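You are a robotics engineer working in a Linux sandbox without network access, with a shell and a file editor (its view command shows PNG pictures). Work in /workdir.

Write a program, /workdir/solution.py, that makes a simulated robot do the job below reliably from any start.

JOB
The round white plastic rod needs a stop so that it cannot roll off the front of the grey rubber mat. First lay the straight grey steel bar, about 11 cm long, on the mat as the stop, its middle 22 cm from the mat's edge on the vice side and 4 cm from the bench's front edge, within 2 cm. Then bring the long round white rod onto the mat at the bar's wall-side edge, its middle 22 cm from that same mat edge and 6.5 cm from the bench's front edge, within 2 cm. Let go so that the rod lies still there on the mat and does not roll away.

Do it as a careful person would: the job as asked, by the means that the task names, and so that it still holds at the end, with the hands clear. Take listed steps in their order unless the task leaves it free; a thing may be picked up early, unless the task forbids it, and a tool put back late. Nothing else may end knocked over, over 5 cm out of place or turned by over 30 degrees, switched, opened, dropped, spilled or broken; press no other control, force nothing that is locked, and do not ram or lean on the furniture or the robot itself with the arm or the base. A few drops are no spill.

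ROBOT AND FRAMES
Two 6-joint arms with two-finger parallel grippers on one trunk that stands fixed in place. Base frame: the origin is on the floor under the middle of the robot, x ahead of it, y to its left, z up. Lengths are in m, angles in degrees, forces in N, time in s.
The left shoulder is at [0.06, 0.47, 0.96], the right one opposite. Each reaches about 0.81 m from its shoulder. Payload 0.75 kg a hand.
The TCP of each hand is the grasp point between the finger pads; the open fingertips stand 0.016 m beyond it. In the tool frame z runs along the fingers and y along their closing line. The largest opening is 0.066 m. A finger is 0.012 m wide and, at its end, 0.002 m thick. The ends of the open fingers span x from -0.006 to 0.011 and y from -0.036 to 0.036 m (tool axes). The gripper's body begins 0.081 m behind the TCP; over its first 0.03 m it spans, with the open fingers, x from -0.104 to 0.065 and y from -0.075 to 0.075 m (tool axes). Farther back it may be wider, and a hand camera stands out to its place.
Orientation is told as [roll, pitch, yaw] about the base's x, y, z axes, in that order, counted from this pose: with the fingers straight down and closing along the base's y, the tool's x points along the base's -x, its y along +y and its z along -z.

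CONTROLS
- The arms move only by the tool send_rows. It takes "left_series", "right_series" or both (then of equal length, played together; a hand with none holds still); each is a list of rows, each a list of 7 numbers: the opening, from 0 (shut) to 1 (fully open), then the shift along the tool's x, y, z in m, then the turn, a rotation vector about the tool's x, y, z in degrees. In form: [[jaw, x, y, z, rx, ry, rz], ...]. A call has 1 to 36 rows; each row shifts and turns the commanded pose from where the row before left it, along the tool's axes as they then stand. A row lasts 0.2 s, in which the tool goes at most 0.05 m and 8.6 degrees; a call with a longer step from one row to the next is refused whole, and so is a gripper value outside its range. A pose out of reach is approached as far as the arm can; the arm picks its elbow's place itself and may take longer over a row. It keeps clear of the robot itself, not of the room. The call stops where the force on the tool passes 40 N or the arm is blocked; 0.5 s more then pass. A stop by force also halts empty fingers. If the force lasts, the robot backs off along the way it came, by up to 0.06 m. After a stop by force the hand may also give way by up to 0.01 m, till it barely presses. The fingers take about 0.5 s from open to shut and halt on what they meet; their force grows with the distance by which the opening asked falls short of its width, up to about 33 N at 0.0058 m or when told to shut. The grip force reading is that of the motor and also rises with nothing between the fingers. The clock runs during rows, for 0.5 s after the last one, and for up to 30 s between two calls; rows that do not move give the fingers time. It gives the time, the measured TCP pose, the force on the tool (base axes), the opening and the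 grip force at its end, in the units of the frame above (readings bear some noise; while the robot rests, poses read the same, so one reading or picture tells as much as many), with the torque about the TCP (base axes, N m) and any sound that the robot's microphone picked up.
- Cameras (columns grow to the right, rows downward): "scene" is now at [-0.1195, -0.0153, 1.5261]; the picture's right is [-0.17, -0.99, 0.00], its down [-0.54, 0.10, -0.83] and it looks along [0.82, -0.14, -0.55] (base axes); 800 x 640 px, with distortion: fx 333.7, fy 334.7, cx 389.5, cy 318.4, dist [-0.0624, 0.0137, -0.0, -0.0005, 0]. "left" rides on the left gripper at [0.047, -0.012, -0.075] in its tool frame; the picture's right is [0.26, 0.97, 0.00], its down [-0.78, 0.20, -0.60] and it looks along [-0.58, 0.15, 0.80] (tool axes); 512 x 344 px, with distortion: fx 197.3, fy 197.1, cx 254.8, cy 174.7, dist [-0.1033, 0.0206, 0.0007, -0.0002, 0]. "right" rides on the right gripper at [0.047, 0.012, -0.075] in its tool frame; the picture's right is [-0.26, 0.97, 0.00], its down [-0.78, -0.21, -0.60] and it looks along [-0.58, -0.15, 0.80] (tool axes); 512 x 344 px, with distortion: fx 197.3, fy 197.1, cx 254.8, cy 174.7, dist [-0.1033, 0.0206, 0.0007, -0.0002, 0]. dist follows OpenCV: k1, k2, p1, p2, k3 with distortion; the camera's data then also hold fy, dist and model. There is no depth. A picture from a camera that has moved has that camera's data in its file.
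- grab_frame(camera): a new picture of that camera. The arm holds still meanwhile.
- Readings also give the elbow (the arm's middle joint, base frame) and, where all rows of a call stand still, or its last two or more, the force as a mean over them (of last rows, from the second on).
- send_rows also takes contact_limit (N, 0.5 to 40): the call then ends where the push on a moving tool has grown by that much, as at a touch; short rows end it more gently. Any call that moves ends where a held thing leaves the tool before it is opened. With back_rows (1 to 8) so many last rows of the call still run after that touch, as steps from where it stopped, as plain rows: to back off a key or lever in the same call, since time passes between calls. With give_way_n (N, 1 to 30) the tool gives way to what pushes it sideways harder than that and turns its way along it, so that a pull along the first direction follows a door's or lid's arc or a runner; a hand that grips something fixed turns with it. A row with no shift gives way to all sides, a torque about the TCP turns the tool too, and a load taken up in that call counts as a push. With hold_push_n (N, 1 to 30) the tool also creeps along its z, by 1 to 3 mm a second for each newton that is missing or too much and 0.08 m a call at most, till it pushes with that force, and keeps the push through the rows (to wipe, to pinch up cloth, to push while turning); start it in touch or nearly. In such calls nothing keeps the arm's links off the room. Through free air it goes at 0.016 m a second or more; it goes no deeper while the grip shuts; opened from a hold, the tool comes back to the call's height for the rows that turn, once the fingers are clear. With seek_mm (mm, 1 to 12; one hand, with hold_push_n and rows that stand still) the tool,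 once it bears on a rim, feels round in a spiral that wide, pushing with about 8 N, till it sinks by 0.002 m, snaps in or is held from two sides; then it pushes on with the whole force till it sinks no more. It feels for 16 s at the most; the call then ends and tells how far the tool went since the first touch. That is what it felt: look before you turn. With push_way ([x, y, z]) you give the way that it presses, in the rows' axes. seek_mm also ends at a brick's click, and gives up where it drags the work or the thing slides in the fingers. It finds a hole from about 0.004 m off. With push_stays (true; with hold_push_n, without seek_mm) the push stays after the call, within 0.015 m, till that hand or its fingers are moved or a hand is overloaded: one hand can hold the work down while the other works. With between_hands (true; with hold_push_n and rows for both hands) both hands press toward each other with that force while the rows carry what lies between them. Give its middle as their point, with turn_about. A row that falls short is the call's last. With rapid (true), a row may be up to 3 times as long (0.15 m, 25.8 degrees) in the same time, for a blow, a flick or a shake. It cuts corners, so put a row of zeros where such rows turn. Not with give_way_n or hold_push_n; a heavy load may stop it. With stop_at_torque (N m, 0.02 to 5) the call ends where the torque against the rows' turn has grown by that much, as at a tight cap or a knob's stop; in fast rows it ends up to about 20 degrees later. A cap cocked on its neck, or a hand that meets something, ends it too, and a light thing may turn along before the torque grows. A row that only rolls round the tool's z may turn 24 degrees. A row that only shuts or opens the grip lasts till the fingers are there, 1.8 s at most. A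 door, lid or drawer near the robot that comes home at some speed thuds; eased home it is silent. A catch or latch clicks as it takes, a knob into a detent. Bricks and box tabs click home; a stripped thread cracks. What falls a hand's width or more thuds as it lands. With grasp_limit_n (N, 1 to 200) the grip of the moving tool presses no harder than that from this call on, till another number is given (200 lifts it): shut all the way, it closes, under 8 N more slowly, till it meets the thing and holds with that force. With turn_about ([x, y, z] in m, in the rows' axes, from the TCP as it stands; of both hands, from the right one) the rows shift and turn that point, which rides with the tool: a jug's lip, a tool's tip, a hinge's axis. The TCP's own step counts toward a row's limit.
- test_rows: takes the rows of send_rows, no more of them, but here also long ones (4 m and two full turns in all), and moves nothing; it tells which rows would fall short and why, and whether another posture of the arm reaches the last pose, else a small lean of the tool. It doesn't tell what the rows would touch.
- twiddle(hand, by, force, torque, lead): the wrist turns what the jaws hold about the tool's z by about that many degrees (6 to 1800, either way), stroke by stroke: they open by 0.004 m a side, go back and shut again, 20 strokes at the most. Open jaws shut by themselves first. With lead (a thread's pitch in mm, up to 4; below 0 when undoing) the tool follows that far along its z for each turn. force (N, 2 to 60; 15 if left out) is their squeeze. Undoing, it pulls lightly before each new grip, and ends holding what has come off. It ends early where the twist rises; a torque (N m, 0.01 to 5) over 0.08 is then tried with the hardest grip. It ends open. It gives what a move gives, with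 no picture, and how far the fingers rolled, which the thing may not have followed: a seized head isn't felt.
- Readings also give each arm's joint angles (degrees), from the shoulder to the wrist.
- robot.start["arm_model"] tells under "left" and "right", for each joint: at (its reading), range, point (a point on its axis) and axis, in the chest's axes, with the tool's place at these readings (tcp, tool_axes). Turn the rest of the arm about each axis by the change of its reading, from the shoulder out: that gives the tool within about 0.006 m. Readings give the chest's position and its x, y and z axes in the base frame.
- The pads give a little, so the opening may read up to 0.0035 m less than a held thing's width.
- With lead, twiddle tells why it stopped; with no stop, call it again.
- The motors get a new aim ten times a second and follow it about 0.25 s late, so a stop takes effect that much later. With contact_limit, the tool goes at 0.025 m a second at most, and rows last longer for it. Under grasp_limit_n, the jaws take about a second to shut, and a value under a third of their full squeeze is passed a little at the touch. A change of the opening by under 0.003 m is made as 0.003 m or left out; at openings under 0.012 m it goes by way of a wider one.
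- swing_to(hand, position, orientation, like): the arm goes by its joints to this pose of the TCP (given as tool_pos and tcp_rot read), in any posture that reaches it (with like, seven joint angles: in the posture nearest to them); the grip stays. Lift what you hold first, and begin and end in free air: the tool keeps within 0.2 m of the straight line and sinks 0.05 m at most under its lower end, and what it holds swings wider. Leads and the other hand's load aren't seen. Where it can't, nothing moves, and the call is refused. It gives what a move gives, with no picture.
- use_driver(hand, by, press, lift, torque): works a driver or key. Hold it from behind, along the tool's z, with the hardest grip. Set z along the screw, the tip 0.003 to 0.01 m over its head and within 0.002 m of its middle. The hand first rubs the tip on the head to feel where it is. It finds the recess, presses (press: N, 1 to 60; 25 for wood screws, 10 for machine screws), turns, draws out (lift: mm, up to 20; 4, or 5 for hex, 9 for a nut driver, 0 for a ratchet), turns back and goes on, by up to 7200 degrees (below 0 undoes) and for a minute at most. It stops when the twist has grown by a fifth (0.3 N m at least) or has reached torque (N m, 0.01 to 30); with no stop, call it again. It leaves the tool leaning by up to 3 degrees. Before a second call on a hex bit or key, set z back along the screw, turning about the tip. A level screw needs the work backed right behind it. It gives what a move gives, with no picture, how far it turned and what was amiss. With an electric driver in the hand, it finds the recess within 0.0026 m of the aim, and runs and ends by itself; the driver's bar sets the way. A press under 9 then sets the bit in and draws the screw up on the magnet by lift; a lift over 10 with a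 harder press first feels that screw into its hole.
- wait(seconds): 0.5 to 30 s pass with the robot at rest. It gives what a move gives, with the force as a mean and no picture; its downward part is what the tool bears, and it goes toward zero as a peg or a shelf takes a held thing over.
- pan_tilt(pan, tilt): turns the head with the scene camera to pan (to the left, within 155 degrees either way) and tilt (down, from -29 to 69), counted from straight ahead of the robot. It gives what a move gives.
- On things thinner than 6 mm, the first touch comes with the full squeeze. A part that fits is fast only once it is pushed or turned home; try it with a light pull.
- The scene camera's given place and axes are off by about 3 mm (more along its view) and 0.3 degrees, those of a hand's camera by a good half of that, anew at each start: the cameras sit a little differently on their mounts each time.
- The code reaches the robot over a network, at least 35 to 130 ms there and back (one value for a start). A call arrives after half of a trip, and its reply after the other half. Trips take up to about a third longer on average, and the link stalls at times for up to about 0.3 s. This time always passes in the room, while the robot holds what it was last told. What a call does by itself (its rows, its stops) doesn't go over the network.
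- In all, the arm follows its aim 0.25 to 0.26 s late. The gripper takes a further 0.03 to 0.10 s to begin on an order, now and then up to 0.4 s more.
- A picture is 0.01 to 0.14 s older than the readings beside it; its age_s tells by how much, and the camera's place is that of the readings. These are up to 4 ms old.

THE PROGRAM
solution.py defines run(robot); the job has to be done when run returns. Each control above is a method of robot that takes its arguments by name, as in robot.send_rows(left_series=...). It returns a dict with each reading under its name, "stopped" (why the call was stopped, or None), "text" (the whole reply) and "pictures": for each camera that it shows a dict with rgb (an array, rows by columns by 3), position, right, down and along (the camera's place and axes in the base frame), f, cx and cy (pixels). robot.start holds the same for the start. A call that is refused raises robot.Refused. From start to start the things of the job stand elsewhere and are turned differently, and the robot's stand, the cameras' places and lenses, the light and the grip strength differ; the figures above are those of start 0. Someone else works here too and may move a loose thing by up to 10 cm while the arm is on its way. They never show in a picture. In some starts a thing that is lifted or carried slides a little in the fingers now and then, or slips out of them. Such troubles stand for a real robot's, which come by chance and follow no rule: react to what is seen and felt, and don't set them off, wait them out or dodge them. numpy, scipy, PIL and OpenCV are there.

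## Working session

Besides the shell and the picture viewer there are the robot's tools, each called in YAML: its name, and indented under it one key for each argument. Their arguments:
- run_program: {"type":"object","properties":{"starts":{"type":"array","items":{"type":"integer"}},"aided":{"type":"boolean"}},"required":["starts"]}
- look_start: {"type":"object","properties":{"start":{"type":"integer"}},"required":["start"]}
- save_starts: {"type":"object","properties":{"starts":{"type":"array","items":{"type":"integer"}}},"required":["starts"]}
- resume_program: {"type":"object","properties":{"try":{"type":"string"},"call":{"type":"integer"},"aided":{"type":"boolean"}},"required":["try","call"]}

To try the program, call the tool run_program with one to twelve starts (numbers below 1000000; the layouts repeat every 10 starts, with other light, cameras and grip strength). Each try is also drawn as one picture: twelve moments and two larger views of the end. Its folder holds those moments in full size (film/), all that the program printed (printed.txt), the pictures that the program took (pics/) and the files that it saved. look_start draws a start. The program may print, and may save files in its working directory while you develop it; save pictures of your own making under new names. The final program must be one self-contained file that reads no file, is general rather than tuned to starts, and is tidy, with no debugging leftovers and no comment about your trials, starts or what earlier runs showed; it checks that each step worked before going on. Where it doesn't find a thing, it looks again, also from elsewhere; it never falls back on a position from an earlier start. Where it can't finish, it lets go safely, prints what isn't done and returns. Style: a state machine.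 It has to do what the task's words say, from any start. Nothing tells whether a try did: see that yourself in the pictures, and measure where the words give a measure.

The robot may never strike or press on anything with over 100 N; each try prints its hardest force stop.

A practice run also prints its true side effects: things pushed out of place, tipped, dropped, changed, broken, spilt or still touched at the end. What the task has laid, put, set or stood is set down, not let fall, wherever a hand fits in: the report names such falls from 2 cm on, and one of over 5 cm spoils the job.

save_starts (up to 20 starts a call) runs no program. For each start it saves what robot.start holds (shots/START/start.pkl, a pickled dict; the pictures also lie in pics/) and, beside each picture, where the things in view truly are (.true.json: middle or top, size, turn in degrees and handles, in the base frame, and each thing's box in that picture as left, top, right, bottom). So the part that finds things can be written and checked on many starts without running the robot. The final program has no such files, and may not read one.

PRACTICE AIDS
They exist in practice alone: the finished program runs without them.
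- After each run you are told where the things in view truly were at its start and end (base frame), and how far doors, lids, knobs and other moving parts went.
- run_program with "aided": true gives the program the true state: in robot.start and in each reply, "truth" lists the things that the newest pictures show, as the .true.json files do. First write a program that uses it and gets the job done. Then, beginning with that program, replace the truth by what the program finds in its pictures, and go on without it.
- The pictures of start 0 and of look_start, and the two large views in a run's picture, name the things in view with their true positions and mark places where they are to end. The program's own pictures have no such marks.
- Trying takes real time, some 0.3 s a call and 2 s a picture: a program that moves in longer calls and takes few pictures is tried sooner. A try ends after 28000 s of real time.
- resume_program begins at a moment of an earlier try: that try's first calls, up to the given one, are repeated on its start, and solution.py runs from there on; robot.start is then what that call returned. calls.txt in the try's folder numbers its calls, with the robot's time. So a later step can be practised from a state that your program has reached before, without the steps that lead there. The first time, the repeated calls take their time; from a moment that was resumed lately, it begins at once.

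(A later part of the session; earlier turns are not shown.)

run_program:
  starts: [40,41,42,43,44,45,46,47,48,49]

```text
start 40: the program ran to its end; ended at 288 s after 186 calls; force stops 0; side effects: none; picture: runs/018_start40/film.png
truly, at the start (base frame, m): tarnished steel bar middle [0.451, 0.075, 0.889], turned -90.0 degrees; rubber bench mat top [0.425, -0.31, 0.888], turned -90.0 degrees; long white rod middle [0.376, 0.1, 0.884], turned -90.0 degrees; throttle safety catch middle [0.493, -0.187, 0.948], turned to -0.0 degrees (shut 0.0, open 65.0); throttle lever middle [0.501, -0.149, 0.942], turned to -0.0 degrees (shut 0.0, open 10.0); coupler locking sleeve middle [0.484, -0.226, 0.908], slid to -0.0 (shut 0.0, open 0.005); air hose coupler middle [0.48, -0.247, 0.908], turned -12.0 degrees; air die grinder middle [0.502, -0.144, 0.912], turned -12.0 degrees; aluminium workpiece middle [0.33, 0.285, 1.023], turned -90.0 degrees; vice jaw middle [0.318, 0.288, 0.955], slid to -0.0004 (shut -0.036, open 0.07); vice handle middle [0.224, 0.288, 0.933], turned to -39.4 degrees (shut 0.0, open 360.0); lamp power switch middle [0.329, -0.15, 0.767], turned to 14.0 degrees (shut -14.0, open 14.0); grinder spindle middle [0.531, -0.014, 0.909], turned to 0.0 degrees (shut 0.0, open 360.0); fine buffing disc middle [0.535, 0.007, 0.909], turned -12.0 degrees; vice tommy bar middle [0.222, 0.33, 0.882], slid to -0.0 (shut 0.0, open 0.132); rubber bench mat middle [0.58, -0.395, 0.884], turned -91.0 degrees
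truly, at the end (base frame, m): tarnished steel bar middle [0.388, -0.26, 0.897], turned -88.0 degrees; rubber bench mat top [0.425, -0.31, 0.888], turned -90.0 degrees; long white rod middle [0.406, -0.26, 0.892], turned -87.0 degrees; aluminium workpiece middle [0.33, 0.285, 1.023], turned -90.0 degrees; vice jaw middle [0.318, 0.288, 0.955], slid to -0.0004 (shut -0.036, open 0.07); vice handle middle [0.224, 0.288, 0.933], turned to -39.4 degrees (shut 0.0, open 360.0); vice tommy bar middle [0.222, 0.33, 0.882], slid to -0.0 (shut 0.0, open 0.132); air hose coupler middle [0.48, -0.247, 0.908], turned -12.0 degrees; coupler locking sleeve middle [0.484, -0.226, 0.908], slid to -0.0 (shut 0.0, open 0.005); rubber bench mat middle [0.58, -0.395, 0.884], turned -91.0 degrees; throttle safety catch middle [0.493, -0.187, 0.948], turned to -0.0 degrees (shut 0.0, open 65.0); chalk jar lid middle [0.643, 0.321, 0.933], turned -90.0 degrees; throttle lever middle [0.501, -0.149, 0.942], turned to -0.0 degrees (shut 0.0, open 10.0)
truly, parts that move: throttle safety catch turns from 0 (shut) to 65 (open) degrees: -0 at the start, -0 to -0 on the way, -0 at the end; throttle lever turns from 0 (shut) to 10 (open) degrees: -0 at the start, -0 to -0 on the way, -0 at the end; coupler locking sleeve slides from 0 (shut) to 5 (open) mm: -0 at the start, -0 to -0 on the way, -0 at the end; vice jaw slides from -36 (shut) to 70 (open) mm: -0.4 at the start, -0.4 to -0.4 on the way, -0.4 at the end; vice handle turns from 0 (shut) to 360 (open) degrees: -39.4 at the start, -39.4 to -39.4 on the way, -39.4 at the end; lamp power switch turns from -14 (shut) to 14 (open) degrees: 14 at the start, 14 to 14 on the way, 14 at the end; grinder spindle turns from 0 (shut) to 360 (open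) degrees: 0 at the start, 0 to 0 on the way, 0 at the end; vice tommy bar slides from 0 (shut) to 132 (open) mm: -0 at the start, -0 to -0 on the way, -0 at the end
CARRY: the left arm was stopped: stopped in row 5 (left hand): the held thing left the tool; the commanded pose is now the measured one
Done: the bar lies on the mat as the stop, and the rod lies still at its wall side.

start 41: the program ran to its end; ended at 172 s after 123 calls; force stops 0; side effects: none; picture: runs/018_start41/film.png
truly, at the start (base frame, m): tarnished steel bar middle [0.423, 0.394, 0.889], turned -90.0 degrees; rubber bench mat top [0.375, 0.04, 0.888], turned -90.0 degrees; long white rod middle [0.323, 0.42, 0.884], turned -90.0 degrees; air hose middle [0.586, -0.411, 0.905]; aluminium workpiece middle [0.28, 0.635, 1.023], turned -90.0 degrees; red shop rag middle [0.617, -0.525, 0.891], its own corners [[0.518, -0.524, 0.882], [0.564, -0.55, 0.881], [0.716, -0.607, 0.883], [0.674, -0.412, 0.881]], 52% lying open; vice jaw middle [0.268, 0.638, 0.955], slid to -0.0004 (shut -0.036, open 0.07); grinder spindle middle [0.481, 0.336, 0.909], turned to 0.0 degrees (shut 0.0, open 360.0); fine buffing disc middle [0.485, 0.357, 0.909], turned -12.0 degrees; vice handle middle [0.174, 0.638, 0.933], turned to -39.4 degrees (shut 0.0, open 360.0); throttle lever middle [0.451, 0.201, 0.942], turned to -0.0 degrees (shut 0.0, open 10.0); air die grinder middle [0.452, 0.207, 0.912], turned -12.0 degrees; throttle safety catch middle [0.443, 0.163, 0.948], turned to -0.0 degrees (shut 0.0, open 65.0); rag can lid middle [0.599, 0.54, 1.064], turned -90.0 degrees; vice tommy bar middle [0.171, 0.68, 0.882], slid to -0.0 (shut 0.0, open 0.132); coupler locking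 sleeve middle [0.434, 0.124, 0.908], slid to -0.0 (shut 0.0, open 0.005)
truly, at the end (base frame, m): tarnished steel bar middle [0.346, 0.098, 0.897], turned -90.0 degrees; rubber bench mat top [0.375, 0.04, 0.888], turned -90.0 degrees; long white rod middle [0.368, 0.098, 0.892], turned -90.0 degrees; aluminium workpiece middle [0.28, 0.635, 1.023], turned -90.0 degrees; vice jaw middle [0.268, 0.638, 0.955], slid to -0.0004 (shut -0.036, open 0.07); vice handle middle [0.174, 0.638, 0.933], turned to -39.4 degrees (shut 0.0, open 360.0); fine buffing disc middle [0.485, 0.357, 0.909], turned -12.0 degrees; grinder spindle middle [0.481, 0.336, 0.909], turned to 0.0 degrees (shut 0.0, open 360.0); rag can lid middle [0.599, 0.54, 1.064], turned -90.0 degrees; vice tommy bar middle [0.171, 0.68, 0.882], slid to -0.0 (shut 0.0, open 0.132); stainless rag can middle [0.599, 0.54, 0.971], turned -90.0 degrees; throttle lever middle [0.451, 0.201, 0.942], turned to -0.0 degrees (shut 0.0, open 10.0); air die grinder middle [0.452, 0.207, 0.912], turned -12.0 degrees; air hose middle [0.586, -0.411, 0.905]; throttle safety catch middle [0.443, 0.163, 0.948], turned to -0.0 degrees (shut 0.0, open 65.0); steel bushing middle [0.575, 0.338, 0.888], turned -90.0 degrees
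truly, parts that move: vice jaw slides from -36 (shut) to 70 (open) mm: -0.4 at the start, -0.4 to -0.4 on the way, -0.4 at the end; grinder spindle turns from 0 (shut) to 360 (open) degrees: 0 at the start, 0 to 0 on the way, 0 at the end; vice handle turns from 0 (shut) to 360 (open) degrees: -39.4 at the start, -39.4 to -39.4 on the way, -39.4 at the end; throttle lever turns from 0 (shut) to 10 (open) degrees: -0 at the start, -0 to -0 on the way, -0 at the end; throttle safety catch turns from 0 (shut) to 65 (open) degrees: -0 at the start, -0 to -0 on the way, -0 at the end; vice tommy bar slides from 0 (shut) to 132 (open) mm: -0 at the start, -0 to -0 on the way, -0 at the end; coupler locking sleeve slides from 0 (shut) to 5 (open) mm: -0 at the start, -0 to -0 on the way, -0 at the end; lamp power switch turns from -14 (shut) to 14 (open) degrees: 14 at the start, 14 to 14 on the way, 14 at the end
Done: the bar lies on the mat as the stop, and the rod lies still at its wall side.

start 42: the program ran to its end; ended at 244 s after 177 calls; force stops 0; side effects: none; picture: runs/018_start42/film.png
truly, at the start (base frame, m): tarnished steel bar middle [0.46, 0.351, 0.889], turned -90.0 degrees; rubber bench mat top [0.425, -0.01, 0.888], turned -90.0 degrees; long white rod middle [0.386, 0.403, 0.884], turned -90.0 degrees; aluminium workpiece middle [0.33, 0.585, 1.023], turned -90.0 degrees; vice jaw middle [0.318, 0.588, 0.955], slid to -0.0004 (shut -0.036, open 0.07); fine buffing disc middle [0.535, 0.307, 0.909], turned -12.0 degrees; grinder spindle middle [0.531, 0.286, 0.909], turned to 0.0 degrees (shut 0.0, open 360.0); vice handle middle [0.224, 0.588, 0.933], turned to -39.4 degrees (shut 0.0, open 360.0); air hose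 middle [0.636, -0.461, 0.905]; rag can lid middle [0.65, 0.49, 1.064], turned -90.0 degrees; throttle lever middle [0.501, 0.151, 0.942], turned to -0.0 degrees (shut 0.0, open 10.0); air die grinder middle [0.502, 0.157, 0.912], turned -12.0 degrees; red shop rag middle [0.667, -0.575, 0.891], its own corners [[0.568, -0.574, 0.882], [0.614, -0.6, 0.881], [0.766, -0.657, 0.883], [0.724, -0.462, 0.881]], 52% lying open; vice tommy bar middle [0.221, 0.63, 0.882], slid to -0.0 (shut 0.0, open 0.132); stainless rag can middle [0.65, 0.49, 0.971], turned -90.0 degrees; steel bushing middle [0.625, 0.288, 0.888], turned -90.0 degrees
truly, at the end (base frame, m): tarnished steel bar middle [0.392, 0.047, 0.897], turned -89.0 degrees; rubber bench mat top [0.425, -0.01, 0.888], turned -90.0 degrees; long white rod middle [0.415, 0.045, 0.892], turned -89.0 degrees; aluminium workpiece middle [0.33, 0.585, 1.023], turned -90.0 degrees; vice jaw middle [0.318, 0.588, 0.955], slid to -0.0004 (shut -0.036, open 0.07); vice handle middle [0.224, 0.588, 0.933], turned to -39.4 degrees (shut 0.0, open 360.0); vice tommy bar middle [0.221, 0.63, 0.882], slid to -0.0 (shut 0.0, open 0.132); rag can lid middle [0.65, 0.49, 1.064], turned -90.0 degrees; fine buffing disc middle [0.535, 0.307, 0.909], turned -12.0 degrees; grinder spindle middle [0.531, 0.286, 0.909], turned to 0.0 degrees (shut 0.0, open 360.0); stainless rag can middle [0.65, 0.49, 0.971], turned -90.0 degrees; air hose middle [0.636, -0.461, 0.905]; throttle lever middle [0.501, 0.151, 0.942], turned to -0.0 degrees (shut 0.0, open 10.0); air die grinder middle [0.502, 0.157, 0.912], turned -12.0 degrees; chalk jar lid middle [0.643, 0.621, 0.933], turned -90.0 degrees
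truly, parts that move: vice jaw slides from -36 (shut) to 70 (open) mm: -0.4 at the start, -0.4 to -0.4 on the way, -0.4 at the end; grinder spindle turns from 0 (shut) to 360 (open) degrees: 0 at the start, 0 to 0 on the way, 0 at the end; vice handle turns from 0 (shut) to 360 (open) degrees: -39.4 at the start, -39.4 to -39.4 on the way, -39.4 at the end; throttle lever turns from 0 (shut) to 10 (open) degrees: -0 at the start, -0 to -0 on the way, -0 at the end; vice tommy bar slides from 0 (shut) to 132 (open) mm: -0 at the start, -0 to -0 on the way, -0 at the end; throttle safety catch turns from 0 (shut) to 65 (open) degrees: -0 at the start, -0 to -0 on the way, -0 at the end; lamp power switch turns from -14 (shut) to 14 (open) degrees: 14 at the start, 14 to 14 on the way, 14 at the end; coupler locking sleeve slides from 0 (shut) to 5 (open) mm: -0 at the start, -0 to -0 on the way, -0 at the end
CARRY: the left arm was stopped: stopped in row 5 (left hand): the held thing left the tool; the commanded pose is now the measured one
CARRY: the left arm was stopped: stopped in row 5 (left hand): the held thing left the tool; the commanded pose is now the measured one
Done: the bar lies on the mat as the stop, and the rod lies still at its wall side.

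start 43: the program ran to its end; ended at 182 s after 129 calls; force stops 0; side effects: none; picture: runs/018_start43/film.png
truly, at the start (base frame, m): tarnished steel bar middle [0.402, 0.396, 0.889], turned -90.0 degrees; rubber bench mat top [0.375, 0.04, 0.888], turned -90.0 degrees; long white rod middle [0.319, 0.405, 0.884], turned -90.0 degrees; aluminium workpiece middle [0.28, 0.635, 1.023], turned -90.0 degrees; air hose middle [0.586, -0.411, 0.905]; vice jaw middle [0.268, 0.638, 0.955], slid to -0.0004 (shut -0.036, open 0.07); fine buffing disc middle [0.485, 0.357, 0.909], turned -12.0 degrees; grinder spindle middle [0.481, 0.336, 0.909], turned to 0.0 degrees (shut 0.0, open 360.0); red shop rag middle [0.617, -0.525, 0.891], its own corners [[0.518, -0.524, 0.882], [0.564, -0.55, 0.881], [0.716, -0.607, 0.883], [0.674, -0.412, 0.881]], 52% lying open; vice handle middle [0.174, 0.638, 0.933], turned to -39.4 degrees (shut 0.0, open 360.0); throttle lever middle [0.451, 0.201, 0.942], turned to -0.0 degrees (shut 0.0, open 10.0); air die grinder middle [0.452, 0.207, 0.912], turned -12.0 degrees; rag can lid middle [0.599, 0.54, 1.064], turned -90.0 degrees; vice tommy bar middle [0.171, 0.68, 0.882], slid to -0.0 (shut 0.0, open 0.132); stainless rag can middle [0.599, 0.54, 0.971], turned -90.0 degrees; steel bushing middle [0.575, 0.338, 0.888], turned -90.0 degrees
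truly, at the end (base frame, m): tarnished steel bar middle [0.347, 0.102, 0.897], turned -89.0 degrees; rubber bench mat top [0.375, 0.04, 0.888], turned -90.0 degrees; long white rod middle [0.37, 0.092, 0.892], turned -87.0 degrees; aluminium workpiece middle [0.28, 0.635, 1.023], turned -90.0 degrees; vice jaw middle [0.268, 0.638, 0.955], slid to -0.0004 (shut -0.036, open 0.07); vice handle middle [0.174, 0.638, 0.933], turned to -39.4 degrees (shut 0.0, open 360.0); fine buffing disc middle [0.485, 0.357, 0.909], turned -12.0 degrees; grinder spindle middle [0.481, 0.336, 0.909], turned to 0.0 degrees (shut 0.0, open 360.0); rag can lid middle [0.599, 0.54, 1.064], turned -90.0 degrees; vice tommy bar middle [0.171, 0.68, 0.882], slid to -0.0 (shut 0.0, open 0.132); throttle lever middle [0.451, 0.201, 0.942], turned to -0.0 degrees (shut 0.0, open 10.0); stainless rag can middle [0.599, 0.54, 0.971], turned -90.0 degrees; air die grinder middle [0.452, 0.207, 0.912], turned -12.0 degrees; air hose middle [0.586, -0.411, 0.905]; throttle safety catch middle [0.443, 0.163, 0.948], turned to -0.0 degrees (shut 0.0, open 65.0); steel bushing middle [0.575, 0.338, 0.888], turned -90.0 degrees
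truly, parts that move: vice jaw slides from -36 (shut) to 70 (open) mm: -0.4 at the start, -0.4 to -0.4 on the way, -0.4 at the end; grinder spindle turns from 0 (shut) to 360 (open) degrees: 0 at the start, 0 to 0 on the way, 0 at the end; vice handle turns from 0 (shut) to 360 (open) degrees: -39.4 at the start, -39.4 to -39.4 on the way, -39.4 at the end; throttle lever turns from 0 (shut) to 10 (open) degrees: -0 at the start, -0 to -0 on the way, -0 at the end; vice tommy bar slides from 0 (shut) to 132 (open) mm: -0 at the start, -0 to -0 on the way, -0 at the end; throttle safety catch turns from 0 (shut) to 65 (open) degrees: -0 at the start, -0 to -0 on the way, -0 at the end; coupler locking sleeve slides from 0 (shut) to 5 (open) mm: -0 at the start, -0 to -0 on the way, -0 at the end; lamp power switch turns from -14 (shut) to 14 (open) degrees: 14 at the start, 14 to 14 on the way, 14 at the end
Done: the bar lies on the mat as the stop, and the rod lies still at its wall side.

start 44: the program ran to its end; ended at 443 s after 262 calls; force stops 0; side effects: none; picture: runs/018_start44/film.png
truly, at the start (base frame, m): tarnished steel bar middle [0.526, 0.238, 0.889], turned -90.0 degrees; rubber bench mat top [0.475, -0.16, 0.888], turned -90.0 degrees; long white rod middle [0.433, 0.232, 0.884], turned -90.0 degrees; aluminium workpiece middle [0.38, 0.435, 1.023], turned -90.0 degrees; vice jaw middle [0.369, 0.437, 0.955], slid to -0.0004 (shut -0.036, open 0.07); air hose coupler middle [0.53, -0.097, 0.908], turned -12.0 degrees; throttle safety catch middle [0.543, -0.037, 0.948], turned to -0.0 degrees (shut 0.0, open 65.0); vice handle middle [0.274, 0.438, 0.933], turned to -39.4 degrees (shut 0.0, open 360.0); coupler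 locking sleeve middle [0.534, -0.076, 0.908], slid to -0.0 (shut 0.0, open 0.005); throttle lever middle [0.551, 0.001, 0.942], turned to -0.0 degrees (shut 0.0, open 10.0); air die grinder middle [0.552, 0.006, 0.912], turned -12.0 degrees; fine buffing disc middle [0.585, 0.157, 0.909], turned -12.0 degrees; lamp power switch middle [0.379, 0.0, 0.767], turned to 14.0 degrees (shut -14.0, open 14.0); grinder spindle middle [0.581, 0.136, 0.909], turned to 0.0 degrees (shut 0.0, open 360.0); vice tommy bar middle [0.272, 0.48, 0.882], slid to -0.0 (shut 0.0, open 0.132); rag can lid middle [0.7, 0.339, 1.064], turned -90.0 degrees
truly, at the end (base frame, m): tarnished steel bar middle [0.443, -0.102, 0.897], turned -91.0 degrees; rubber bench mat top [0.475, -0.16, 0.888], turned -90.0 degrees; long white rod middle [0.433, 0.232, 0.884], turned -90.0 degrees; aluminium workpiece middle [0.38, 0.435, 1.023], turned -90.0 degrees; vice jaw middle [0.369, 0.437, 0.955], slid to -0.0004 (shut -0.036, open 0.07); vice handle middle [0.274, 0.438, 0.933], turned to -39.4 degrees (shut 0.0, open 360.0); vice tommy bar middle [0.272, 0.48, 0.882], slid to -0.0 (shut 0.0, open 0.132); rag can lid middle [0.7, 0.339, 1.064], turned -90.0 degrees
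truly, parts that move: vice jaw slides from -36 (shut) to 70 (open) mm: -0.4 at the start, -0.4 to -0.4 on the way, -0.4 at the end; throttle safety catch turns from 0 (shut) to 65 (open) degrees: -0 at the start, -0 to -0 on the way, -0 at the end; vice handle turns from 0 (shut) to 360 (open) degrees: -39.4 at the start, -39.4 to -39.4 on the way, -39.4 at the end; coupler locking sleeve slides from 0 (shut) to 5 (open) mm: -0 at the start, -0 to -0 on the way, -0 at the end; throttle lever turns from 0 (shut) to 10 (open) degrees: -0 at the start, -0 to -0 on the way, -0 at the end; lamp power switch turns from -14 (shut) to 14 (open) degrees: 14 at the start, 14 to 14 on the way, 14 at the end; grinder spindle turns from 0 (shut) to 360 (open) degrees: 0 at the start, 0 to 0 on the way, 0 at the end; vice tommy bar slides from 0 (shut) to 132 (open) mm: -0 at the start, -0 to -0 on the way, -0 at the end
APPROACH: the steel bar is no longer where it was
APPROACH: the steel bar is no longer where it was
APPROACH: the steel bar is no longer where it was
APPROACH: the steel bar is no longer where it was
APPROACH: the steel bar is no longer where it was
APPROACH: the steel bar is no longer where it was
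APPROACH: the steel bar is no longer where it was
APPROACH: the steel bar is no longer where it was
APPROACH: the steel bar is no longer where it was
APPROACH: the steel bar is no longer where it was
APPROACH: the steel bar is no longer where it was
APPROACH: the steel bar is no longer where it was
Not done: laying the steel bar and the white rod (the steel bar is no longer where it was).

start 45: the program ran to its end; ended at 194 s after 134 calls; force stops 0; side effects: none; picture: runs/018_start45/film.png
truly, at the start (base frame, m): tarnished steel bar middle [0.48, 0.384, 0.889], turned -90.0 degrees; rubber bench mat top [0.425, -0.01, 0.888], turned -90.0 degrees; long white rod middle [0.369, 0.405, 0.884], turned -90.0 degrees; air hose coupler middle [0.48, 0.053, 0.908], turned -12.0 degrees; coupler locking sleeve middle [0.484, 0.074, 0.908], slid to -0.0 (shut 0.0, open 0.005); throttle safety catch middle [0.493, 0.113, 0.948], turned to -0.0 degrees (shut 0.0, open 65.0); throttle lever middle [0.501, 0.151, 0.942], turned to -0.0 degrees (shut 0.0, open 10.0); air die grinder middle [0.502, 0.156, 0.912], turned -12.0 degrees; aluminium workpiece middle [0.33, 0.585, 1.023], turned -90.0 degrees; lamp power switch middle [0.329, 0.15, 0.767], turned to 14.0 degrees (shut -14.0, open 14.0); rubber bench mat middle [0.58, -0.095, 0.884], turned -91.0 degrees; vice jaw middle [0.319, 0.588, 0.955], slid to -0.0004 (shut -0.036, open 0.07); grinder spindle middle [0.531, 0.286, 0.909], turned to 0.0 degrees (shut 0.0, open 360.0); vice handle middle [0.224, 0.588, 0.933], turned to -39.4 degrees (shut 0.0, open 360.0); fine buffing disc middle [0.535, 0.307, 0.909], turned -12.0 degrees; rag can lid middle [0.65, 0.489, 1.064], turned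 -90.0 degrees
truly, at the end (base frame, m): tarnished steel bar middle [0.389, 0.045, 0.897], turned -88.0 degrees; rubber bench mat top [0.425, -0.01, 0.888], turned -90.0 degrees; long white rod middle [0.407, 0.046, 0.892], turned -87.0 degrees; aluminium workpiece middle [0.33, 0.585, 1.023], turned -90.0 degrees; vice jaw middle [0.319, 0.588, 0.955], slid to -0.0004 (shut -0.036, open 0.07); vice handle middle [0.224, 0.588, 0.933], turned to -39.4 degrees (shut 0.0, open 360.0); vice tommy bar middle [0.222, 0.63, 0.882], slid to -0.0 (shut 0.0, open 0.132); rag can lid middle [0.65, 0.489, 1.064], turned -90.0 degrees; fine buffing disc middle [0.535, 0.307, 0.909], turned -12.0 degrees; grinder spindle middle [0.531, 0.286, 0.909], turned to 0.0 degrees (shut 0.0, open 360.0); stainless rag can middle [0.65, 0.489, 0.971], turned -90.0 degrees; air hose middle [0.636, -0.461, 0.905]; throttle lever middle [0.501, 0.151, 0.942], turned to -0.0 degrees (shut 0.0, open 10.0); chalk jar lid middle [0.643, 0.621, 0.933], turned -90.0 degrees; air die grinder middle [0.502, 0.156, 0.912], turned -12.0 degrees
truly, parts that move: coupler locking sleeve slides from 0 (shut) to 5 (open) mm: -0 at the start, -0 to -0 on the way, -0 at the end; throttle safety catch turns from 0 (shut) to 65 (open) degrees: -0 at the start, -0 to -0 on the way, -0 at the end; throttle lever turns from 0 (shut) to 10 (open) degrees: -0 at the start, -0 to -0 on the way, -0 at the end; lamp power switch turns from -14 (shut) to 14 (open) degrees: 14 at the start, 14 to 14 on the way, 14 at the end; vice jaw slides from -36 (shut) to 70 (open) mm: -0.4 at the start, -0.4 to -0.4 on the way, -0.4 at the end; grinder spindle turns from 0 (shut) to 360 (open) degrees: 0 at the start, 0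 to 0 on the way, 0 at the end; vice handle turns from 0 (shut) to 360 (open) degrees: -39.4 at the start, -39.4 to -39.4 on the way, -39.4 at the end; vice tommy bar slides from 0 (shut) to 132 (open) mm: -0 at the start, -0 to -0 on the way, -0 at the end
APPROACH: the hand's camera does not find the steel bar where it was
Done: the bar lies on the mat as the stop, and the rod lies still at its wall side.

start 46: the program ran to its end; ended at 309 s after 214 calls; force stops 0; side effects: none; picture: runs/018_start46/film.png
truly, at the start (base frame, m): tarnished steel bar middle [0.51, 0.093, 0.889], turned -90.0 degrees; rubber bench mat top [0.475, -0.26, 0.888], turned -90.0 degrees; long white rod middle [0.445, 0.113, 0.884], turned -90.0 degrees; aluminium workpiece middle [0.38, 0.335, 1.023], turned -90.0 degrees; vice jaw middle [0.368, 0.338, 0.955], slid to -0.0004 (shut -0.036, open 0.07); vice handle middle [0.274, 0.338, 0.933], turned to -39.4 degrees (shut 0.0, open 360.0); fine buffing disc middle [0.585, 0.057, 0.909], turned -12.0 degrees; grinder spindle middle [0.581, 0.036, 0.909], turned to 0.0 degrees (shut 0.0, open 360.0); throttle safety catch middle [0.543, -0.137, 0.948], turned to -0.0 degrees (shut 0.0, open 65.0); vice tommy bar middle [0.271, 0.38, 0.882], slid to -0.0 (shut 0.0, open 0.132); air hose coupler middle [0.53, -0.197, 0.908], turned -12.0 degrees; throttle lever middle [0.551, -0.099, 0.942], turned to -0.0 degrees (shut 0.0, open 10.0); coupler locking sleeve middle [0.534, -0.176, 0.908], slid to -0.0 (shut 0.0, open 0.005); air die grinder middle [0.552, -0.093, 0.912], turned -12.0 degrees; lamp power switch middle [0.379, -0.1, 0.767], turned to 14.0 degrees (shut -14.0, open 14.0); steel bushing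 middle [0.675, 0.038, 0.888], turned -90.0 degrees
truly, at the end (base frame, m): tarnished steel bar middle [0.443, -0.202, 0.897], turned -90.0 degrees; rubber bench mat top [0.475, -0.26, 0.888], turned -90.0 degrees; long white rod middle [0.469, -0.203, 0.892], turned -91.0 degrees; aluminium workpiece middle [0.38, 0.335, 1.023], turned -90.0 degrees; vice jaw middle [0.368, 0.338, 0.955], slid to -0.0004 (shut -0.036, open 0.07); vice handle middle [0.274, 0.338, 0.933], turned to -39.4 degrees (shut 0.0, open 360.0); vice tommy bar middle [0.271, 0.38, 0.882], slid to -0.0 (shut 0.0, open 0.132); air hose coupler middle [0.53, -0.197, 0.908], turned -12.0 degrees
truly, parts that move: vice jaw slides from -36 (shut) to 70 (open) mm: -0.4 at the start, -0.4 to -0.4 on the way, -0.4 at the end; vice handle turns from 0 (shut) to 360 (open) degrees: -39.4 at the start, -39.4 to -39.4 on the way, -39.4 at the end; grinder spindle turns from 0 (shut) to 360 (open) degrees: 0 at the start, 0 to 0 on the way, 0 at the end; throttle safety catch turns from 0 (shut) to 65 (open) degrees: -0 at the start, -0 to -0 on the way, -0 at the end; vice tommy bar slides from 0 (shut) to 132 (open) mm: -0 at the start, -0 to -0 on the way, -0 at the end; throttle lever turns from 0 (shut) to 10 (open) degrees: -0 at the start, -0 to -0 on the way, -0 at the end; coupler locking sleeve slides from 0 (shut) to 5 (open) mm: -0 at the start, -0 to -0 on the way, -0 at the end; lamp power switch turns from -14 (shut) to 14 (open) degrees: 14 at the start, 14 to 14 on the way, 14 at the end
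APPROACH: the hand's camera does not find the steel bar where it was
Done: the bar lies on the mat as the stop, and the rod lies still at its wall side.

start 47: the program ran to its end; ended at 185 s after 130 calls; force stops 0; side effects: none; picture: runs/018_start47/film.png
truly, at the start (base frame, m): tarnished steel bar middle [0.351, 0.471, 0.889], turned -90.0 degrees; rubber bench mat top [0.325, 0.04, 0.888], turned -90.0 degrees; long white rod middle [0.281, 0.452, 0.884], turned -90.0 degrees; air hose middle [0.536, -0.411, 0.905]; fine buffing disc middle [0.435, 0.357, 0.909], turned -12.0 degrees; aluminium workpiece middle [0.23, 0.635, 1.023], turned -90.0 degrees; grinder spindle middle [0.431, 0.336, 0.909], turned to 0.0 degrees (shut 0.0, open 360.0); red shop rag middle [0.567, -0.525, 0.891], its own corners [[0.468, -0.524, 0.882], [0.514, -0.55, 0.881], [0.666, -0.607, 0.883], [0.624, -0.412, 0.881]], 52% lying open; rag can lid middle [0.549, 0.54, 1.064], turned -90.0 degrees; vice jaw middle [0.218, 0.638, 0.955], slid to -0.0004 (shut -0.036, open 0.07); stainless rag can middle [0.549, 0.54, 0.971], turned -90.0 degrees; throttle lever middle [0.401, 0.201, 0.942], turned to -0.0 degrees (shut 0.0, open 10.0); air die grinder middle [0.402, 0.207, 0.912], turned -12.0 degrees; steel bushing middle [0.525, 0.338, 0.888], turned -90.0 degrees; throttle safety catch middle [0.393, 0.163, 0.948], turned to -0.0 degrees (shut 0.0, open 65.0); drilled steel strap middle [0.571, 0.383, 0.881], turned -129.0 degrees
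truly, at the end (base frame, m): tarnished steel bar middle [0.293, 0.099, 0.897], turned -89.0 degrees; rubber bench mat top [0.325, 0.04, 0.888], turned -90.0 degrees; long white rod middle [0.312, 0.095, 0.892], turned -87.0 degrees; aluminium workpiece middle [0.23, 0.635, 1.023], turned -90.0 degrees; vice jaw middle [0.218, 0.638, 0.955], slid to -0.0004 (shut -0.036, open 0.07); rag can lid middle [0.549, 0.54, 1.064], turned -90.0 degrees; fine buffing disc middle [0.435, 0.357, 0.909], turned -12.0 degrees; grinder spindle middle [0.431, 0.336, 0.909], turned to 0.0 degrees (shut 0.0, open 360.0); vice handle middle [0.124, 0.638, 0.933], turned to -39.4 degrees (shut 0.0, open 360.0); stainless rag can middle [0.549, 0.54, 0.971], turned -90.0 degrees; air hose middle [0.536, -0.411, 0.905]; throttle lever middle [0.401, 0.201, 0.942], turned to -0.0 degrees (shut 0.0, open 10.0); air die grinder middle [0.402, 0.207, 0.912], turned -12.0 degrees; vice tommy bar middle [0.121, 0.68, 0.882], slid to -0.0 (shut 0.0, open 0.132); steel bushing middle [0.525, 0.338, 0.888], turned -90.0 degrees; throttle safety catch middle [0.393, 0.163, 0.948], turned to -0.0 degrees (shut 0.0, open 65.0)
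truly, parts that move: grinder spindle turns from 0 (shut) to 360 (open) degrees: 0 at the start, 0 to 0 on the way, 0 at the end; vice jaw slides from -36 (shut) to 70 (open) mm: -0.4 at the start, -0.4 to -0.4 on the way, -0.4 at the end; throttle lever turns from 0 (shut) to 10 (open) degrees: -0 at the start, -0 to -0 on the way, -0 at the end; throttle safety catch turns from 0 (shut) to 65 (open) degrees: -0 at the start, -0 to -0 on the way, -0 at the end; vice handle turns from 0 (shut) to 360 (open) degrees: -39.4 at the start, -39.4 to -39.4 on the way, -39.4 at the end; vice tommy bar slides from 0 (shut) to 132 (open) mm: -0 at the start, -0 to -0 on the way, -0 at the end; lamp power switch turns from -14 (shut) to 14 (open) degrees: 14 at the start, 14 to 14 on the way, 14 at the end; coupler locking sleeve slides from 0 (shut) to 5 (open) mm: -0 at the start, -0 to -0 on the way, -0 at the end
Done: the bar lies on the mat as the stop, and the rod lies still at its wall side.

start 48: the program ran to its end; ended at 363 s after 247 calls; force stops 0; side effects: none; picture: runs/018_start48/film.png
truly, at the start (base frame, m): tarnished steel bar middle [0.45, 0.152, 0.889], turned -90.0 degrees; rubber bench mat top [0.475, -0.26, 0.888], turned -90.0 degrees; long white rod middle [0.42, 0.109, 0.884], turned -90.0 degrees; throttle safety catch middle [0.543, -0.137, 0.948], turned to -0.0 degrees (shut 0.0, open 65.0); air hose coupler middle [0.53, -0.197, 0.908], turned -12.0 degrees; coupler locking sleeve middle [0.534, -0.176, 0.908], slid to -0.0 (shut 0.0, open 0.005); throttle lever middle [0.551, -0.099, 0.942], turned to -0.0 degrees (shut 0.0, open 10.0); air die grinder middle [0.552, -0.093, 0.912], turned -12.0 degrees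; aluminium workpiece middle [0.38, 0.335, 1.023], turned -90.0 degrees; lamp power switch middle [0.379, -0.1, 0.767], turned to 14.0 degrees (shut -14.0, open 14.0); vice handle middle [0.274, 0.338, 0.933], turned to -39.4 degrees (shut 0.0, open 360.0); vice jaw middle [0.368, 0.338, 0.955], slid to -0.0004 (shut -0.036, open 0.07); grinder spindle middle [0.581, 0.036, 0.909], turned to 0.0 degrees (shut 0.0, open 360.0); fine buffing disc middle [0.585, 0.057, 0.909], turned -12.0 degrees; vice tommy bar middle [0.271, 0.38, 0.882], slid to -0.0 (shut 0.0, open 0.132); rubber bench mat middle [0.631, -0.344, 0.884], turned -91.0 degrees
truly, at the end (base frame, m): tarnished steel bar middle [0.435, -0.202, 0.897], turned -91.0 degrees; rubber bench mat top [0.475, -0.26, 0.888], turned -90.0 degrees; long white rod middle [0.454, -0.206, 0.892], turned -91.0 degrees; aluminium workpiece middle [0.38, 0.335, 1.023], turned -90.0 degrees; vice jaw middle [0.368, 0.338, 0.955], slid to -0.0004 (shut -0.036, open 0.07); vice handle middle [0.274, 0.338, 0.933], turned to -39.4 degrees (shut 0.0, open 360.0); vice tommy bar middle [0.271, 0.38, 0.882], slid to -0.0 (shut 0.0, open 0.132); air hose coupler middle [0.53, -0.197, 0.908], turned -12.0 degrees
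truly, parts that move: throttle safety catch turns from 0 (shut) to 65 (open) degrees: -0 at the start, -0 to -0 on the way, -0 at the end; coupler locking sleeve slides from 0 (shut) to 5 (open) mm: -0 at the start, -0 to -0 on the way, -0 at the end; throttle lever turns from 0 (shut) to 10 (open) degrees: -0 at the start, -0 to -0 on the way, -0 at the end; lamp power switch turns from -14 (shut) to 14 (open) degrees: 14 at the start, 14 to 14 on the way, 14 at the end; vice handle turns from 0 (shut) to 360 (open) degrees: -39.4 at the start, -39.4 to -39.4 on the way, -39.4 at the end; vice jaw slides from -36 (shut) to 70 (open) mm: -0.4 at the start, -0.4 to -0.4 on the way, -0.4 at the end; grinder spindle turns from 0 (shut) to 360 (open) degrees: 0 at the start, 0 to 0 on the way, 0 at the end; vice tommy bar slides from 0 (shut) to 132 (open) mm: -0 at the start, -0 to -0 on the way, -0 at the end
GRASP: the steel bar is not in the fingers
CARRY: the right arm was stopped: stopped in row 1 (right hand): the held thing left the tool; the commanded pose is now the measured one
Done: the bar lies on the mat as the stop, and the rod lies still at its wall side.

start 49: the program ran to its end; ended at 384 s after 267 calls; force stops 2, the hardest at 40 N; side effects: none; picture: runs/018_start49/film.png
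truly, at the start (base frame, m): tarnished steel bar middle [0.528, 0.048, 0.889], turned -90.0 degrees; rubber bench mat top [0.475, -0.36, 0.888], turned -90.0 degrees; long white rod middle [0.447, 0.036, 0.884], turned -90.0 degrees; aluminium workpiece middle [0.38, 0.235, 1.023], turned -90.0 degrees; vice jaw middle [0.368, 0.237, 0.955], slid to -0.0004 (shut -0.036, open 0.07); vice handle middle [0.274, 0.238, 0.933], turned to -39.4 degrees (shut 0.0, open 360.0); vice tommy bar middle [0.271, 0.28, 0.882], slid to -0.0 (shut 0.0, open 0.132); fine buffing disc middle [0.585, -0.043, 0.909], turned -12.0 degrees; rag can lid middle [0.7, 0.139, 1.064], turned -90.0 degrees; throttle safety catch middle [0.543, -0.237, 0.948], turned to -0.0 degrees (shut 0.0, open 65.0); grinder spindle middle [0.581, -0.064, 0.909], turned to 0.0 degrees (shut 0.0, open 360.0); throttle lever middle [0.551, -0.199, 0.942], turned to -0.0 degrees (shut 0.0, open 10.0); stainless rag can middle [0.7, 0.139, 0.971], turned -90.0 degrees; coupler locking sleeve middle [0.534, -0.276, 0.908], slid to -0.0 (shut 0.0, open 0.005); air hose coupler middle [0.53, -0.297, 0.908], turned -12.0 degrees; chalk jar lid middle [0.693, 0.271, 0.933], turned -90.0 degrees
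truly, at the end (base frame, m): tarnished steel bar middle [0.446, -0.303, 0.897], turned -90.0 degrees; rubber bench mat top [0.475, -0.36, 0.888], turned -90.0 degrees; long white rod middle [0.468, -0.307, 0.892], turned -91.0 degrees; aluminium workpiece middle [0.38, 0.235, 1.023], turned -90.0 degrees; vice jaw middle [0.368, 0.237, 0.955], slid to -0.0004 (shut -0.036, open 0.07); vice handle middle [0.274, 0.238, 0.933], turned to -39.4 degrees (shut 0.0, open 360.0); vice tommy bar middle [0.271, 0.28, 0.882], slid to -0.0 (shut 0.0, open 0.132); air hose coupler middle [0.53, -0.297, 0.908], turned -12.0 degrees; coupler locking sleeve middle [0.534, -0.276, 0.908], slid to -0.0 (shut 0.0, open 0.005); throttle safety catch middle [0.543, -0.237, 0.948], turned to -0.0 degrees (shut 0.0, open 65.0); throttle lever middle [0.551, -0.199, 0.942], turned to -0.0 degrees (shut 0.0, open 10.0); rubber bench mat middle [0.63, -0.445, 0.884], turned -91.0 degrees
truly, parts that move: vice jaw slides from -36 (shut) to 70 (open) mm: -0.4 at the start, -0.4 to -0.4 on the way, -0.4 at the end; vice handle turns from 0 (shut) to 360 (open) degrees: -39.4 at the start, -39.4 to -39.4 on the way, -39.4 at the end; vice tommy bar slides from 0 (shut) to 132 (open) mm: -0 at the start, -0 to -0 on the way, -0 at the end; throttle safety catch turns from 0 (shut) to 65 (open) degrees: -0 at the start, -0 to -0 on the way, -0 at the end; grinder spindle turns from 0 (shut) to 360 (open) degrees: 0 at the start, 0 to 0 on the way, 0 at the end; throttle lever turns from 0 (shut) to 10 (open) degrees: -0 at the start, -0 to -0 on the way, -0 at the end; coupler locking sleeve slides from 0 (shut) to 5 (open) mm: -0 at the start, -0 to -0 on the way, -0 at the end; lamp power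 switch turns from -14 (shut) to 14 (open) degrees: 14 at the start, 14 to 14 on the way, 14 at the end
CARRY: the right arm was stopped: stopped in row 4 (right hand): the force on the tool passed its limit at 40 N (the readings are from after the stop); the commanded pose is now the measured one
CARRY: the right arm was stopped: stopped in row 3 (right hand): the force on the tool passed its limit at 40 N (the readings are from after the stop); the commanded pose is now the measured one
Done: the bar lies on the mat as the stop, and the rod lies still at its wall side.
```

```bash
cd /workdir; python dev/rep.py runs/018_start44 | cut -c1-200 | head -50; cat dev/rep.py dev/harness.py
```

```text
9   survey [ -3.9  -2.0] | bar [125.2 121.2] -90.4 s1.43 | rod [ 35.3 118.9] -89.8 s1.55
9   >> steel bar left off 0.00 lean 24 tilt 0 -3 to [ 0.034 -0.125]
12   fit bar 0.65 [ -5.7  -2.3   0.6   0.4  -1.0   0.1] at [123.5 113.5] -89.8 
15   fit bar 0.63 [  0.6  -1.5   0.2   1.0  -0.7  -0.1] at [125.0 114.1] -89.6 
17   fit bar 0.65 [  0.5   0.2  -0.1   0.8  -0.4  -0.0] at [124.8 114.6] -89.7 
52   survey [ -3.8  -2.0] | bar [ 33.2 -123.6] -89.2 s1.06 | rod [ 35.2 118.9] -89.8 s1.55
52   >> steel bar right off 0.00 lean 22 tilt 3 0 to [ 0.043 -0.217]
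55   fit bar 0.71 [ 16.5   1.9  -1.6  -2.6  -2.3  -0.2] at [ 31.5 -142.1] -90.8 
58   fit bar 0.74 [ -7.0  -0.1   0.2  -5.4  -3.1  -0.2] at [ 31.4 -135.1] -90.7 
60   fit bar 0.72 [ -1.5  -0.2  -0.2  -5.5  -4.1  -0.3] at [ 31.3 -133.6] -90.9 
93   survey [ -3.8  -2.0] | bar [ 18.0 -215.4] -89.9 s1.17 | rod [ 35.3 119.0] -89.8 s1.55
93   >> steel bar right off 0.00 lean 4 tilt 0 0 to [ 0.043 -0.217]
96   fit bar 0.79 [ 16.2  30.5  -3.2  -3.3  -3.1   3.5] at [ 44.7 -233.5] -93.1 
99   fit bar 0.78 [ -3.8  -1.9   0.0  -2.5  -3.9   0.2] at [ 42.9 -229.6] -93.1 
101   fit bar 0.79 [ -0.2  -0.1   0.0  -2.5  -3.6   0.2] at [ 42.9 -229.4] -93.1 
130   survey [ -3.8  -2.0] | bar [ 68.4 -216.6] -90.6 s1.06 | rod [ 35.2 119.0] -89.8 s1.55
130   >> steel bar right off 0.00 lean 4 tilt 6 0 to [ 0.043 -0.217]
133   fit bar 0.80 [ 13.7   4.3  -3.3  -2.7  -3.7   0.2] at [ 68.8 -232.4] -93.9 
136   fit bar 0.81 [ -2.8  -0.4   0.4  -2.7  -3.3   0.1] at [ 68.5 -229.6] -93.6 
138   fit bar 0.81 [ -0.1   0.3   0.0  -2.7  -3.5   0.4] at [ 68.8 -229.5] -93.5 
168   survey [ -3.8  -2.0] | bar [ 18.0 -212.9] -90.7 s1.20 | rod [ 35.3 119.1] -89.8 s1.55
168   >> steel bar right off 0.00 lean 4 tilt 0 0 to [ 0.043 -0.217]
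171   fit bar 0.78 [ 17.0  31.2  -2.4  -3.5  -2.9   3.7] at [ 45.2 -232.3] -93.0 
171   >> APPROACH: the steel bar is no longer where it was
176   survey [ -3.9  -2.0] | bar [ 18.1 -213.0] -90.6 s1.19 | rod [ 35.3 119.0] -89.8 s1.54
176   >> steel bar right off 0.00 lean 4 tilt 0 0 to [ 0.043 -0.217]
179   fit bar 0.78 [ 17.0  30.9  -2.3  -3.6  -2.9   3.7] at [ 44.9 -232.3] -92.9 
179   >> APPROACH: the steel bar is no longer where it was
184   survey [ -3.9  -2.0] | bar [ 18.1 -212.9] -90.7 s1.18 | rod [ 35.4 118.9] -89.8 s1.55
184   >> steel bar right off 0.00 lean 4 tilt 0 0 to [ 0.043 -0.217]
187   fit bar 0.79 [ 16.9  30.8  -2.3  -3.6  -3.1   3.0] at [ 44.8 -232.2] -93.0 
187   >> APPROACH: the steel bar is no longer where it was
192   survey [ -3.8  -2.0] | bar [ 18.0 -213.0] -90.7 s1.18 | rod [ 35.3 118.9] -89.8 s1.55
192   >> steel bar right off 0.00 lean 4 tilt 0 0 to [ 0.043 -0.217]
195   fit bar 0.78 [ 17.0  31.2  -2.3  -3.6  -2.9   4.0] at [ 45.1 -232.4] -93.0 
195   >> APPROACH: the steel bar is no longer where it was
200   survey [ -3.9  -3.0] | bar [ 18.0 -212.0] -90.9 s1.20 | rod [ 35.3 120.2] -89.8 s1.54
200   >> steel bar right off 0.00 lean 4 tilt 0 0 to [ 0.043 -0.217]
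203   fit bar 0.79 [ 16.8  31.2  -2.2  -3.6  -3.1   3.3] at [ 45.0 -232.2] -93.0 
203   >> APPROACH: the steel bar is no longer where it was
208   survey [ -3.9  -2.0] | bar [ 18.0 -212.8] -90.8 s1.20 | rod [ 35.4 118.9] -89.8 s1.54
208   >> steel bar right off 0.00 lean 4 tilt 0 0 to [ 0.043 -0.217]
211   fit bar 0.79 [ 16.9  31.3  -2.1  -3.3  -3.0   3.8] at [ 45.1 -232.2] -93.0 
211   >> APPROACH: the steel bar is no longer where it was
216   survey [ -3.8  -2.0] | bar [ 18.0 -213.1] -90.6 s1.20 | rod [ 35.3 119.0] -89.8 s1.55
216   >> steel bar right off 0.00 lean 4 tilt 0 0 to [ 0.043 -0.217]
219   fit bar 0.78 [ 16.8  31.1  -2.4  -3.4  -3.0   3.6] at [ 45.1 -232.2] -92.9 
219   >> APPROACH: the steel bar is no longer where it was
224   survey [ -3.8  -2.0] | bar [ 18.0 -213.0] -90.7 s1.19 | rod [ 35.3 118.9] -89.8 s1.54
224   >> steel bar right off 0.00 lean 4 tilt 0 0 to [ 0.043 -0.217]
"""rep.py RUN [m] : events of a run; m adds the moves; writes pics/m.png with the fits"""
import sys,pickle; sys.path.insert(0,'/workdir/dev')
import numpy as np, cv2
from vis import things; from mont import mont; from kin import COR
np.set_printoptions(precision=1,suppress=True,linewidth=220,formatter={'float':lambda x:'%5.1f'%x})
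f=sys.argv[1]; L=pickle.load(open(f+'/log.pkl','rb')); E=pickle.load(open(f+'/ev.pkl','rb')); cor=np.array(COR[int(f.split('start')[1])%10])
NM={'steel bar':'tarnished steel bar','white rod':'long white rod'}
def tr(i,n):
    if 'truth' not in L[i][2]: return ''
    t=things(L[i][2]).get(NM[n])
    return ' TRUE %s z%.1f %.1f'%((np.array(t['centre'][:2])-cor)*1e3,t['centre'][2]*1e3,t['yaw']) if t else ''
ims={}
for i,(n,k,o) in enumerate(L):
    if n=='grab_frame' and k['camera']!='scene': ims[i]=o['pictures'][k['camera']]['rgb'].copy()
for e in E:
    k=e['kind']; i=e['i']; lo=[int(a) for a in sys.argv[2:] if a.isdigit()]
    if lo and (i<lo[0] or len(lo)>1 and i>lo[1]): continue
    if k=='state': 
        if 'm' in sys.argv: print(i,e['name'].upper())
    elif k in('print','plan'): print(i,'  >>',e['text'])
    elif k=='survey': print(i,'  survey',(e['corner'][:2]-cor)*1e3,*['| %s %s'%(n[-3:],'None' if p is None else '%s %.1f s%.2f'%((p[0][:2]-e['corner'][:2])*1e3,(np.degrees(p[1]))%180-180,p[2]))+tr(i,n) for n,p in e['places'].items()])
    elif k=='fit' and e['view'] in ims:
        p=e['place']; print(i,'  fit',e['thing'][-3:],'%.2f'%p[2],e['guess']*[1e3,1e3,57.3,1e3,57.3,57.3],'at',(p[0][:2]-cor)*1e3,'%.1f'%(np.degrees(p[1])%180-180),tr(e['view'],e['thing']))
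        im=ims[e['view']]; c=np.unpackbits(e['clear'])[:im.shape[0]*im.shape[1]].reshape(im.shape[:2]); im[c==0,2]=110
        for uv in e['px']: cv2.polylines(im,[np.round(uv*16).astype(np.int32)],False,(255,0,0),1,cv2.LINE_AA,4)
    elif k=='move' and 'm' in sys.argv: print(i,'   ',e['side'][0],'free' if e['free'] else 'STEP',(e['p1']-[*cor,.88])*1e3,'err',e['err']*[1e3,1e3,1e3,57.3,57.3,57.3],'w%.1f'%(e['w']*1e3),'Fz',e['F'][2], 'q' in sys.argv and 'dq %s lag %s'%(np.degrees(e['q1']-e['q0']),np.degrees(e['l1'])*10) or '')
for i,im in ims.items(): cv2.putText(im,str(i),(5,335),0,1,(255,255,0),2)
lo=[int(a) for a in sys.argv[2:] if a.isdigit()]+[0]
ims=[im for i,im in ims.items() if i>=lo[0]][:15]
if ims: mont(ims,'/workdir/pics/m.png',5,.7)
print('calls',len(L),'time',[o['time'] for n,k,o in L if 'time' in o][-1])


# ======== development harness (not in the final program)
import pickle as _pickle, traceback as _tb
_LOG = []
_EV = []
class _Spy:
    def __init__(s, robot):
        s._r = robot; s.start = robot.start if 'scene' in robot.start.get('pictures', {}) else dict(robot.start, pictures={'scene': {'position': [-.12, 0, 1.526]}}); s.Refused = robot.Refused; _LOG.append(('start', {}, robot.start))
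    def __getattr__(s, n):
        def f(**k):
            o = getattr(s._r, n)(**k); _LOG.append((n, k, o)); return o
        return f
def _ev(kind, **k): _EV.append(dict(kind=kind, i=len(_LOG) - 1, **k))
def _pl(p): return None if p is None else (np.array(p.middle), float(p.angle), float(p.score))
_vinit = View.__init__
def _vi(s, picture): _vinit(s, picture); s.index = len(_LOG) - 1
View.__init__ = _vi
_fit = Outline.fit
_frames = Outline.frames
def _fr(s, g): s.guess = g[0]; return _frames(s, g)
Outline.frames = _fr
def _f(s, *a, **k):
    p = _fit(s, *a, **k)
    _ev('fit', view=s.view.index, thing=s.thing.name, guess=s.guess, place=_pl(p), expected=_pl(s.expected),
        px=[s.view.project(np.linspace(e[0][0], e[1][0], 12)) for e in s.edges(s.guess[None])], clear=np.packbits(s.view.clear > 0))
    return p
Outline.fit = _f
_move = Arm.move
def _m(s, goal, *a, **k):
    q0 = s.angles_for(s.pose); l0 = s.angles_for(s.aim) - q0; p0 = s.pose.position
    try: _move(s, goal, *a, **k)
    finally:
        q1 = s.angles_for(s.pose); g = s.within_reach(goal)
        _ev('move', side=s.side, q0=q0, l0=l0, q1=q1, l1=s.angles_for(s.aim) - q1, qt=s.angles_for(g), p0=p0, p1=s.pose.position,
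            err=g.offset_to(s.pose), J=s.forward(q1)[1], free=k.get('free', True), learned=s.learned.copy(), jaw=s.jaw, w=s.opening, F=s.read('contact_force'))
Arm.move = _m
def _wrap(name):
    fn = getattr(Job, name)
    def g(s):
        _ev('state', name=name)
        r = fn(s)
        if name == 'survey' and s.bench is not None:
            _ev('survey', corner=s.bench.corner, angle=s.bench.angle,  places={t.name: _pl(p) for t, p in s.places.items()})
        if name == 'plan' and r in (State.APPROACH, State.FETCH):
            m = s.move; _ev('plan', text='%s %s off %.2f lean %.0f tilt %.0f %.0f to %s' % (s.thing.name, m.pick.side, m.pick.offset, *np.degrees([m.pick.lean, m.pick.tilt, m.put.tilt]), s.bench.coordinates(m.target.middle)[:2].round(3)))
        return r
    setattr(Job, name, g)
for _s in State:
    if _s is not State.DONE: _wrap(_s.name.lower())
_print = print
def print(*a): _ev('print', text=' '.join(map(str, a))); _print(*a)
def run(robot):
    try: Job(_Spy(robot)).run()
    finally:
        _pickle.dump(_LOG, open('log.pkl', 'wb')); _pickle.dump(_EV, open('ev.pkl', 'wb'))
```

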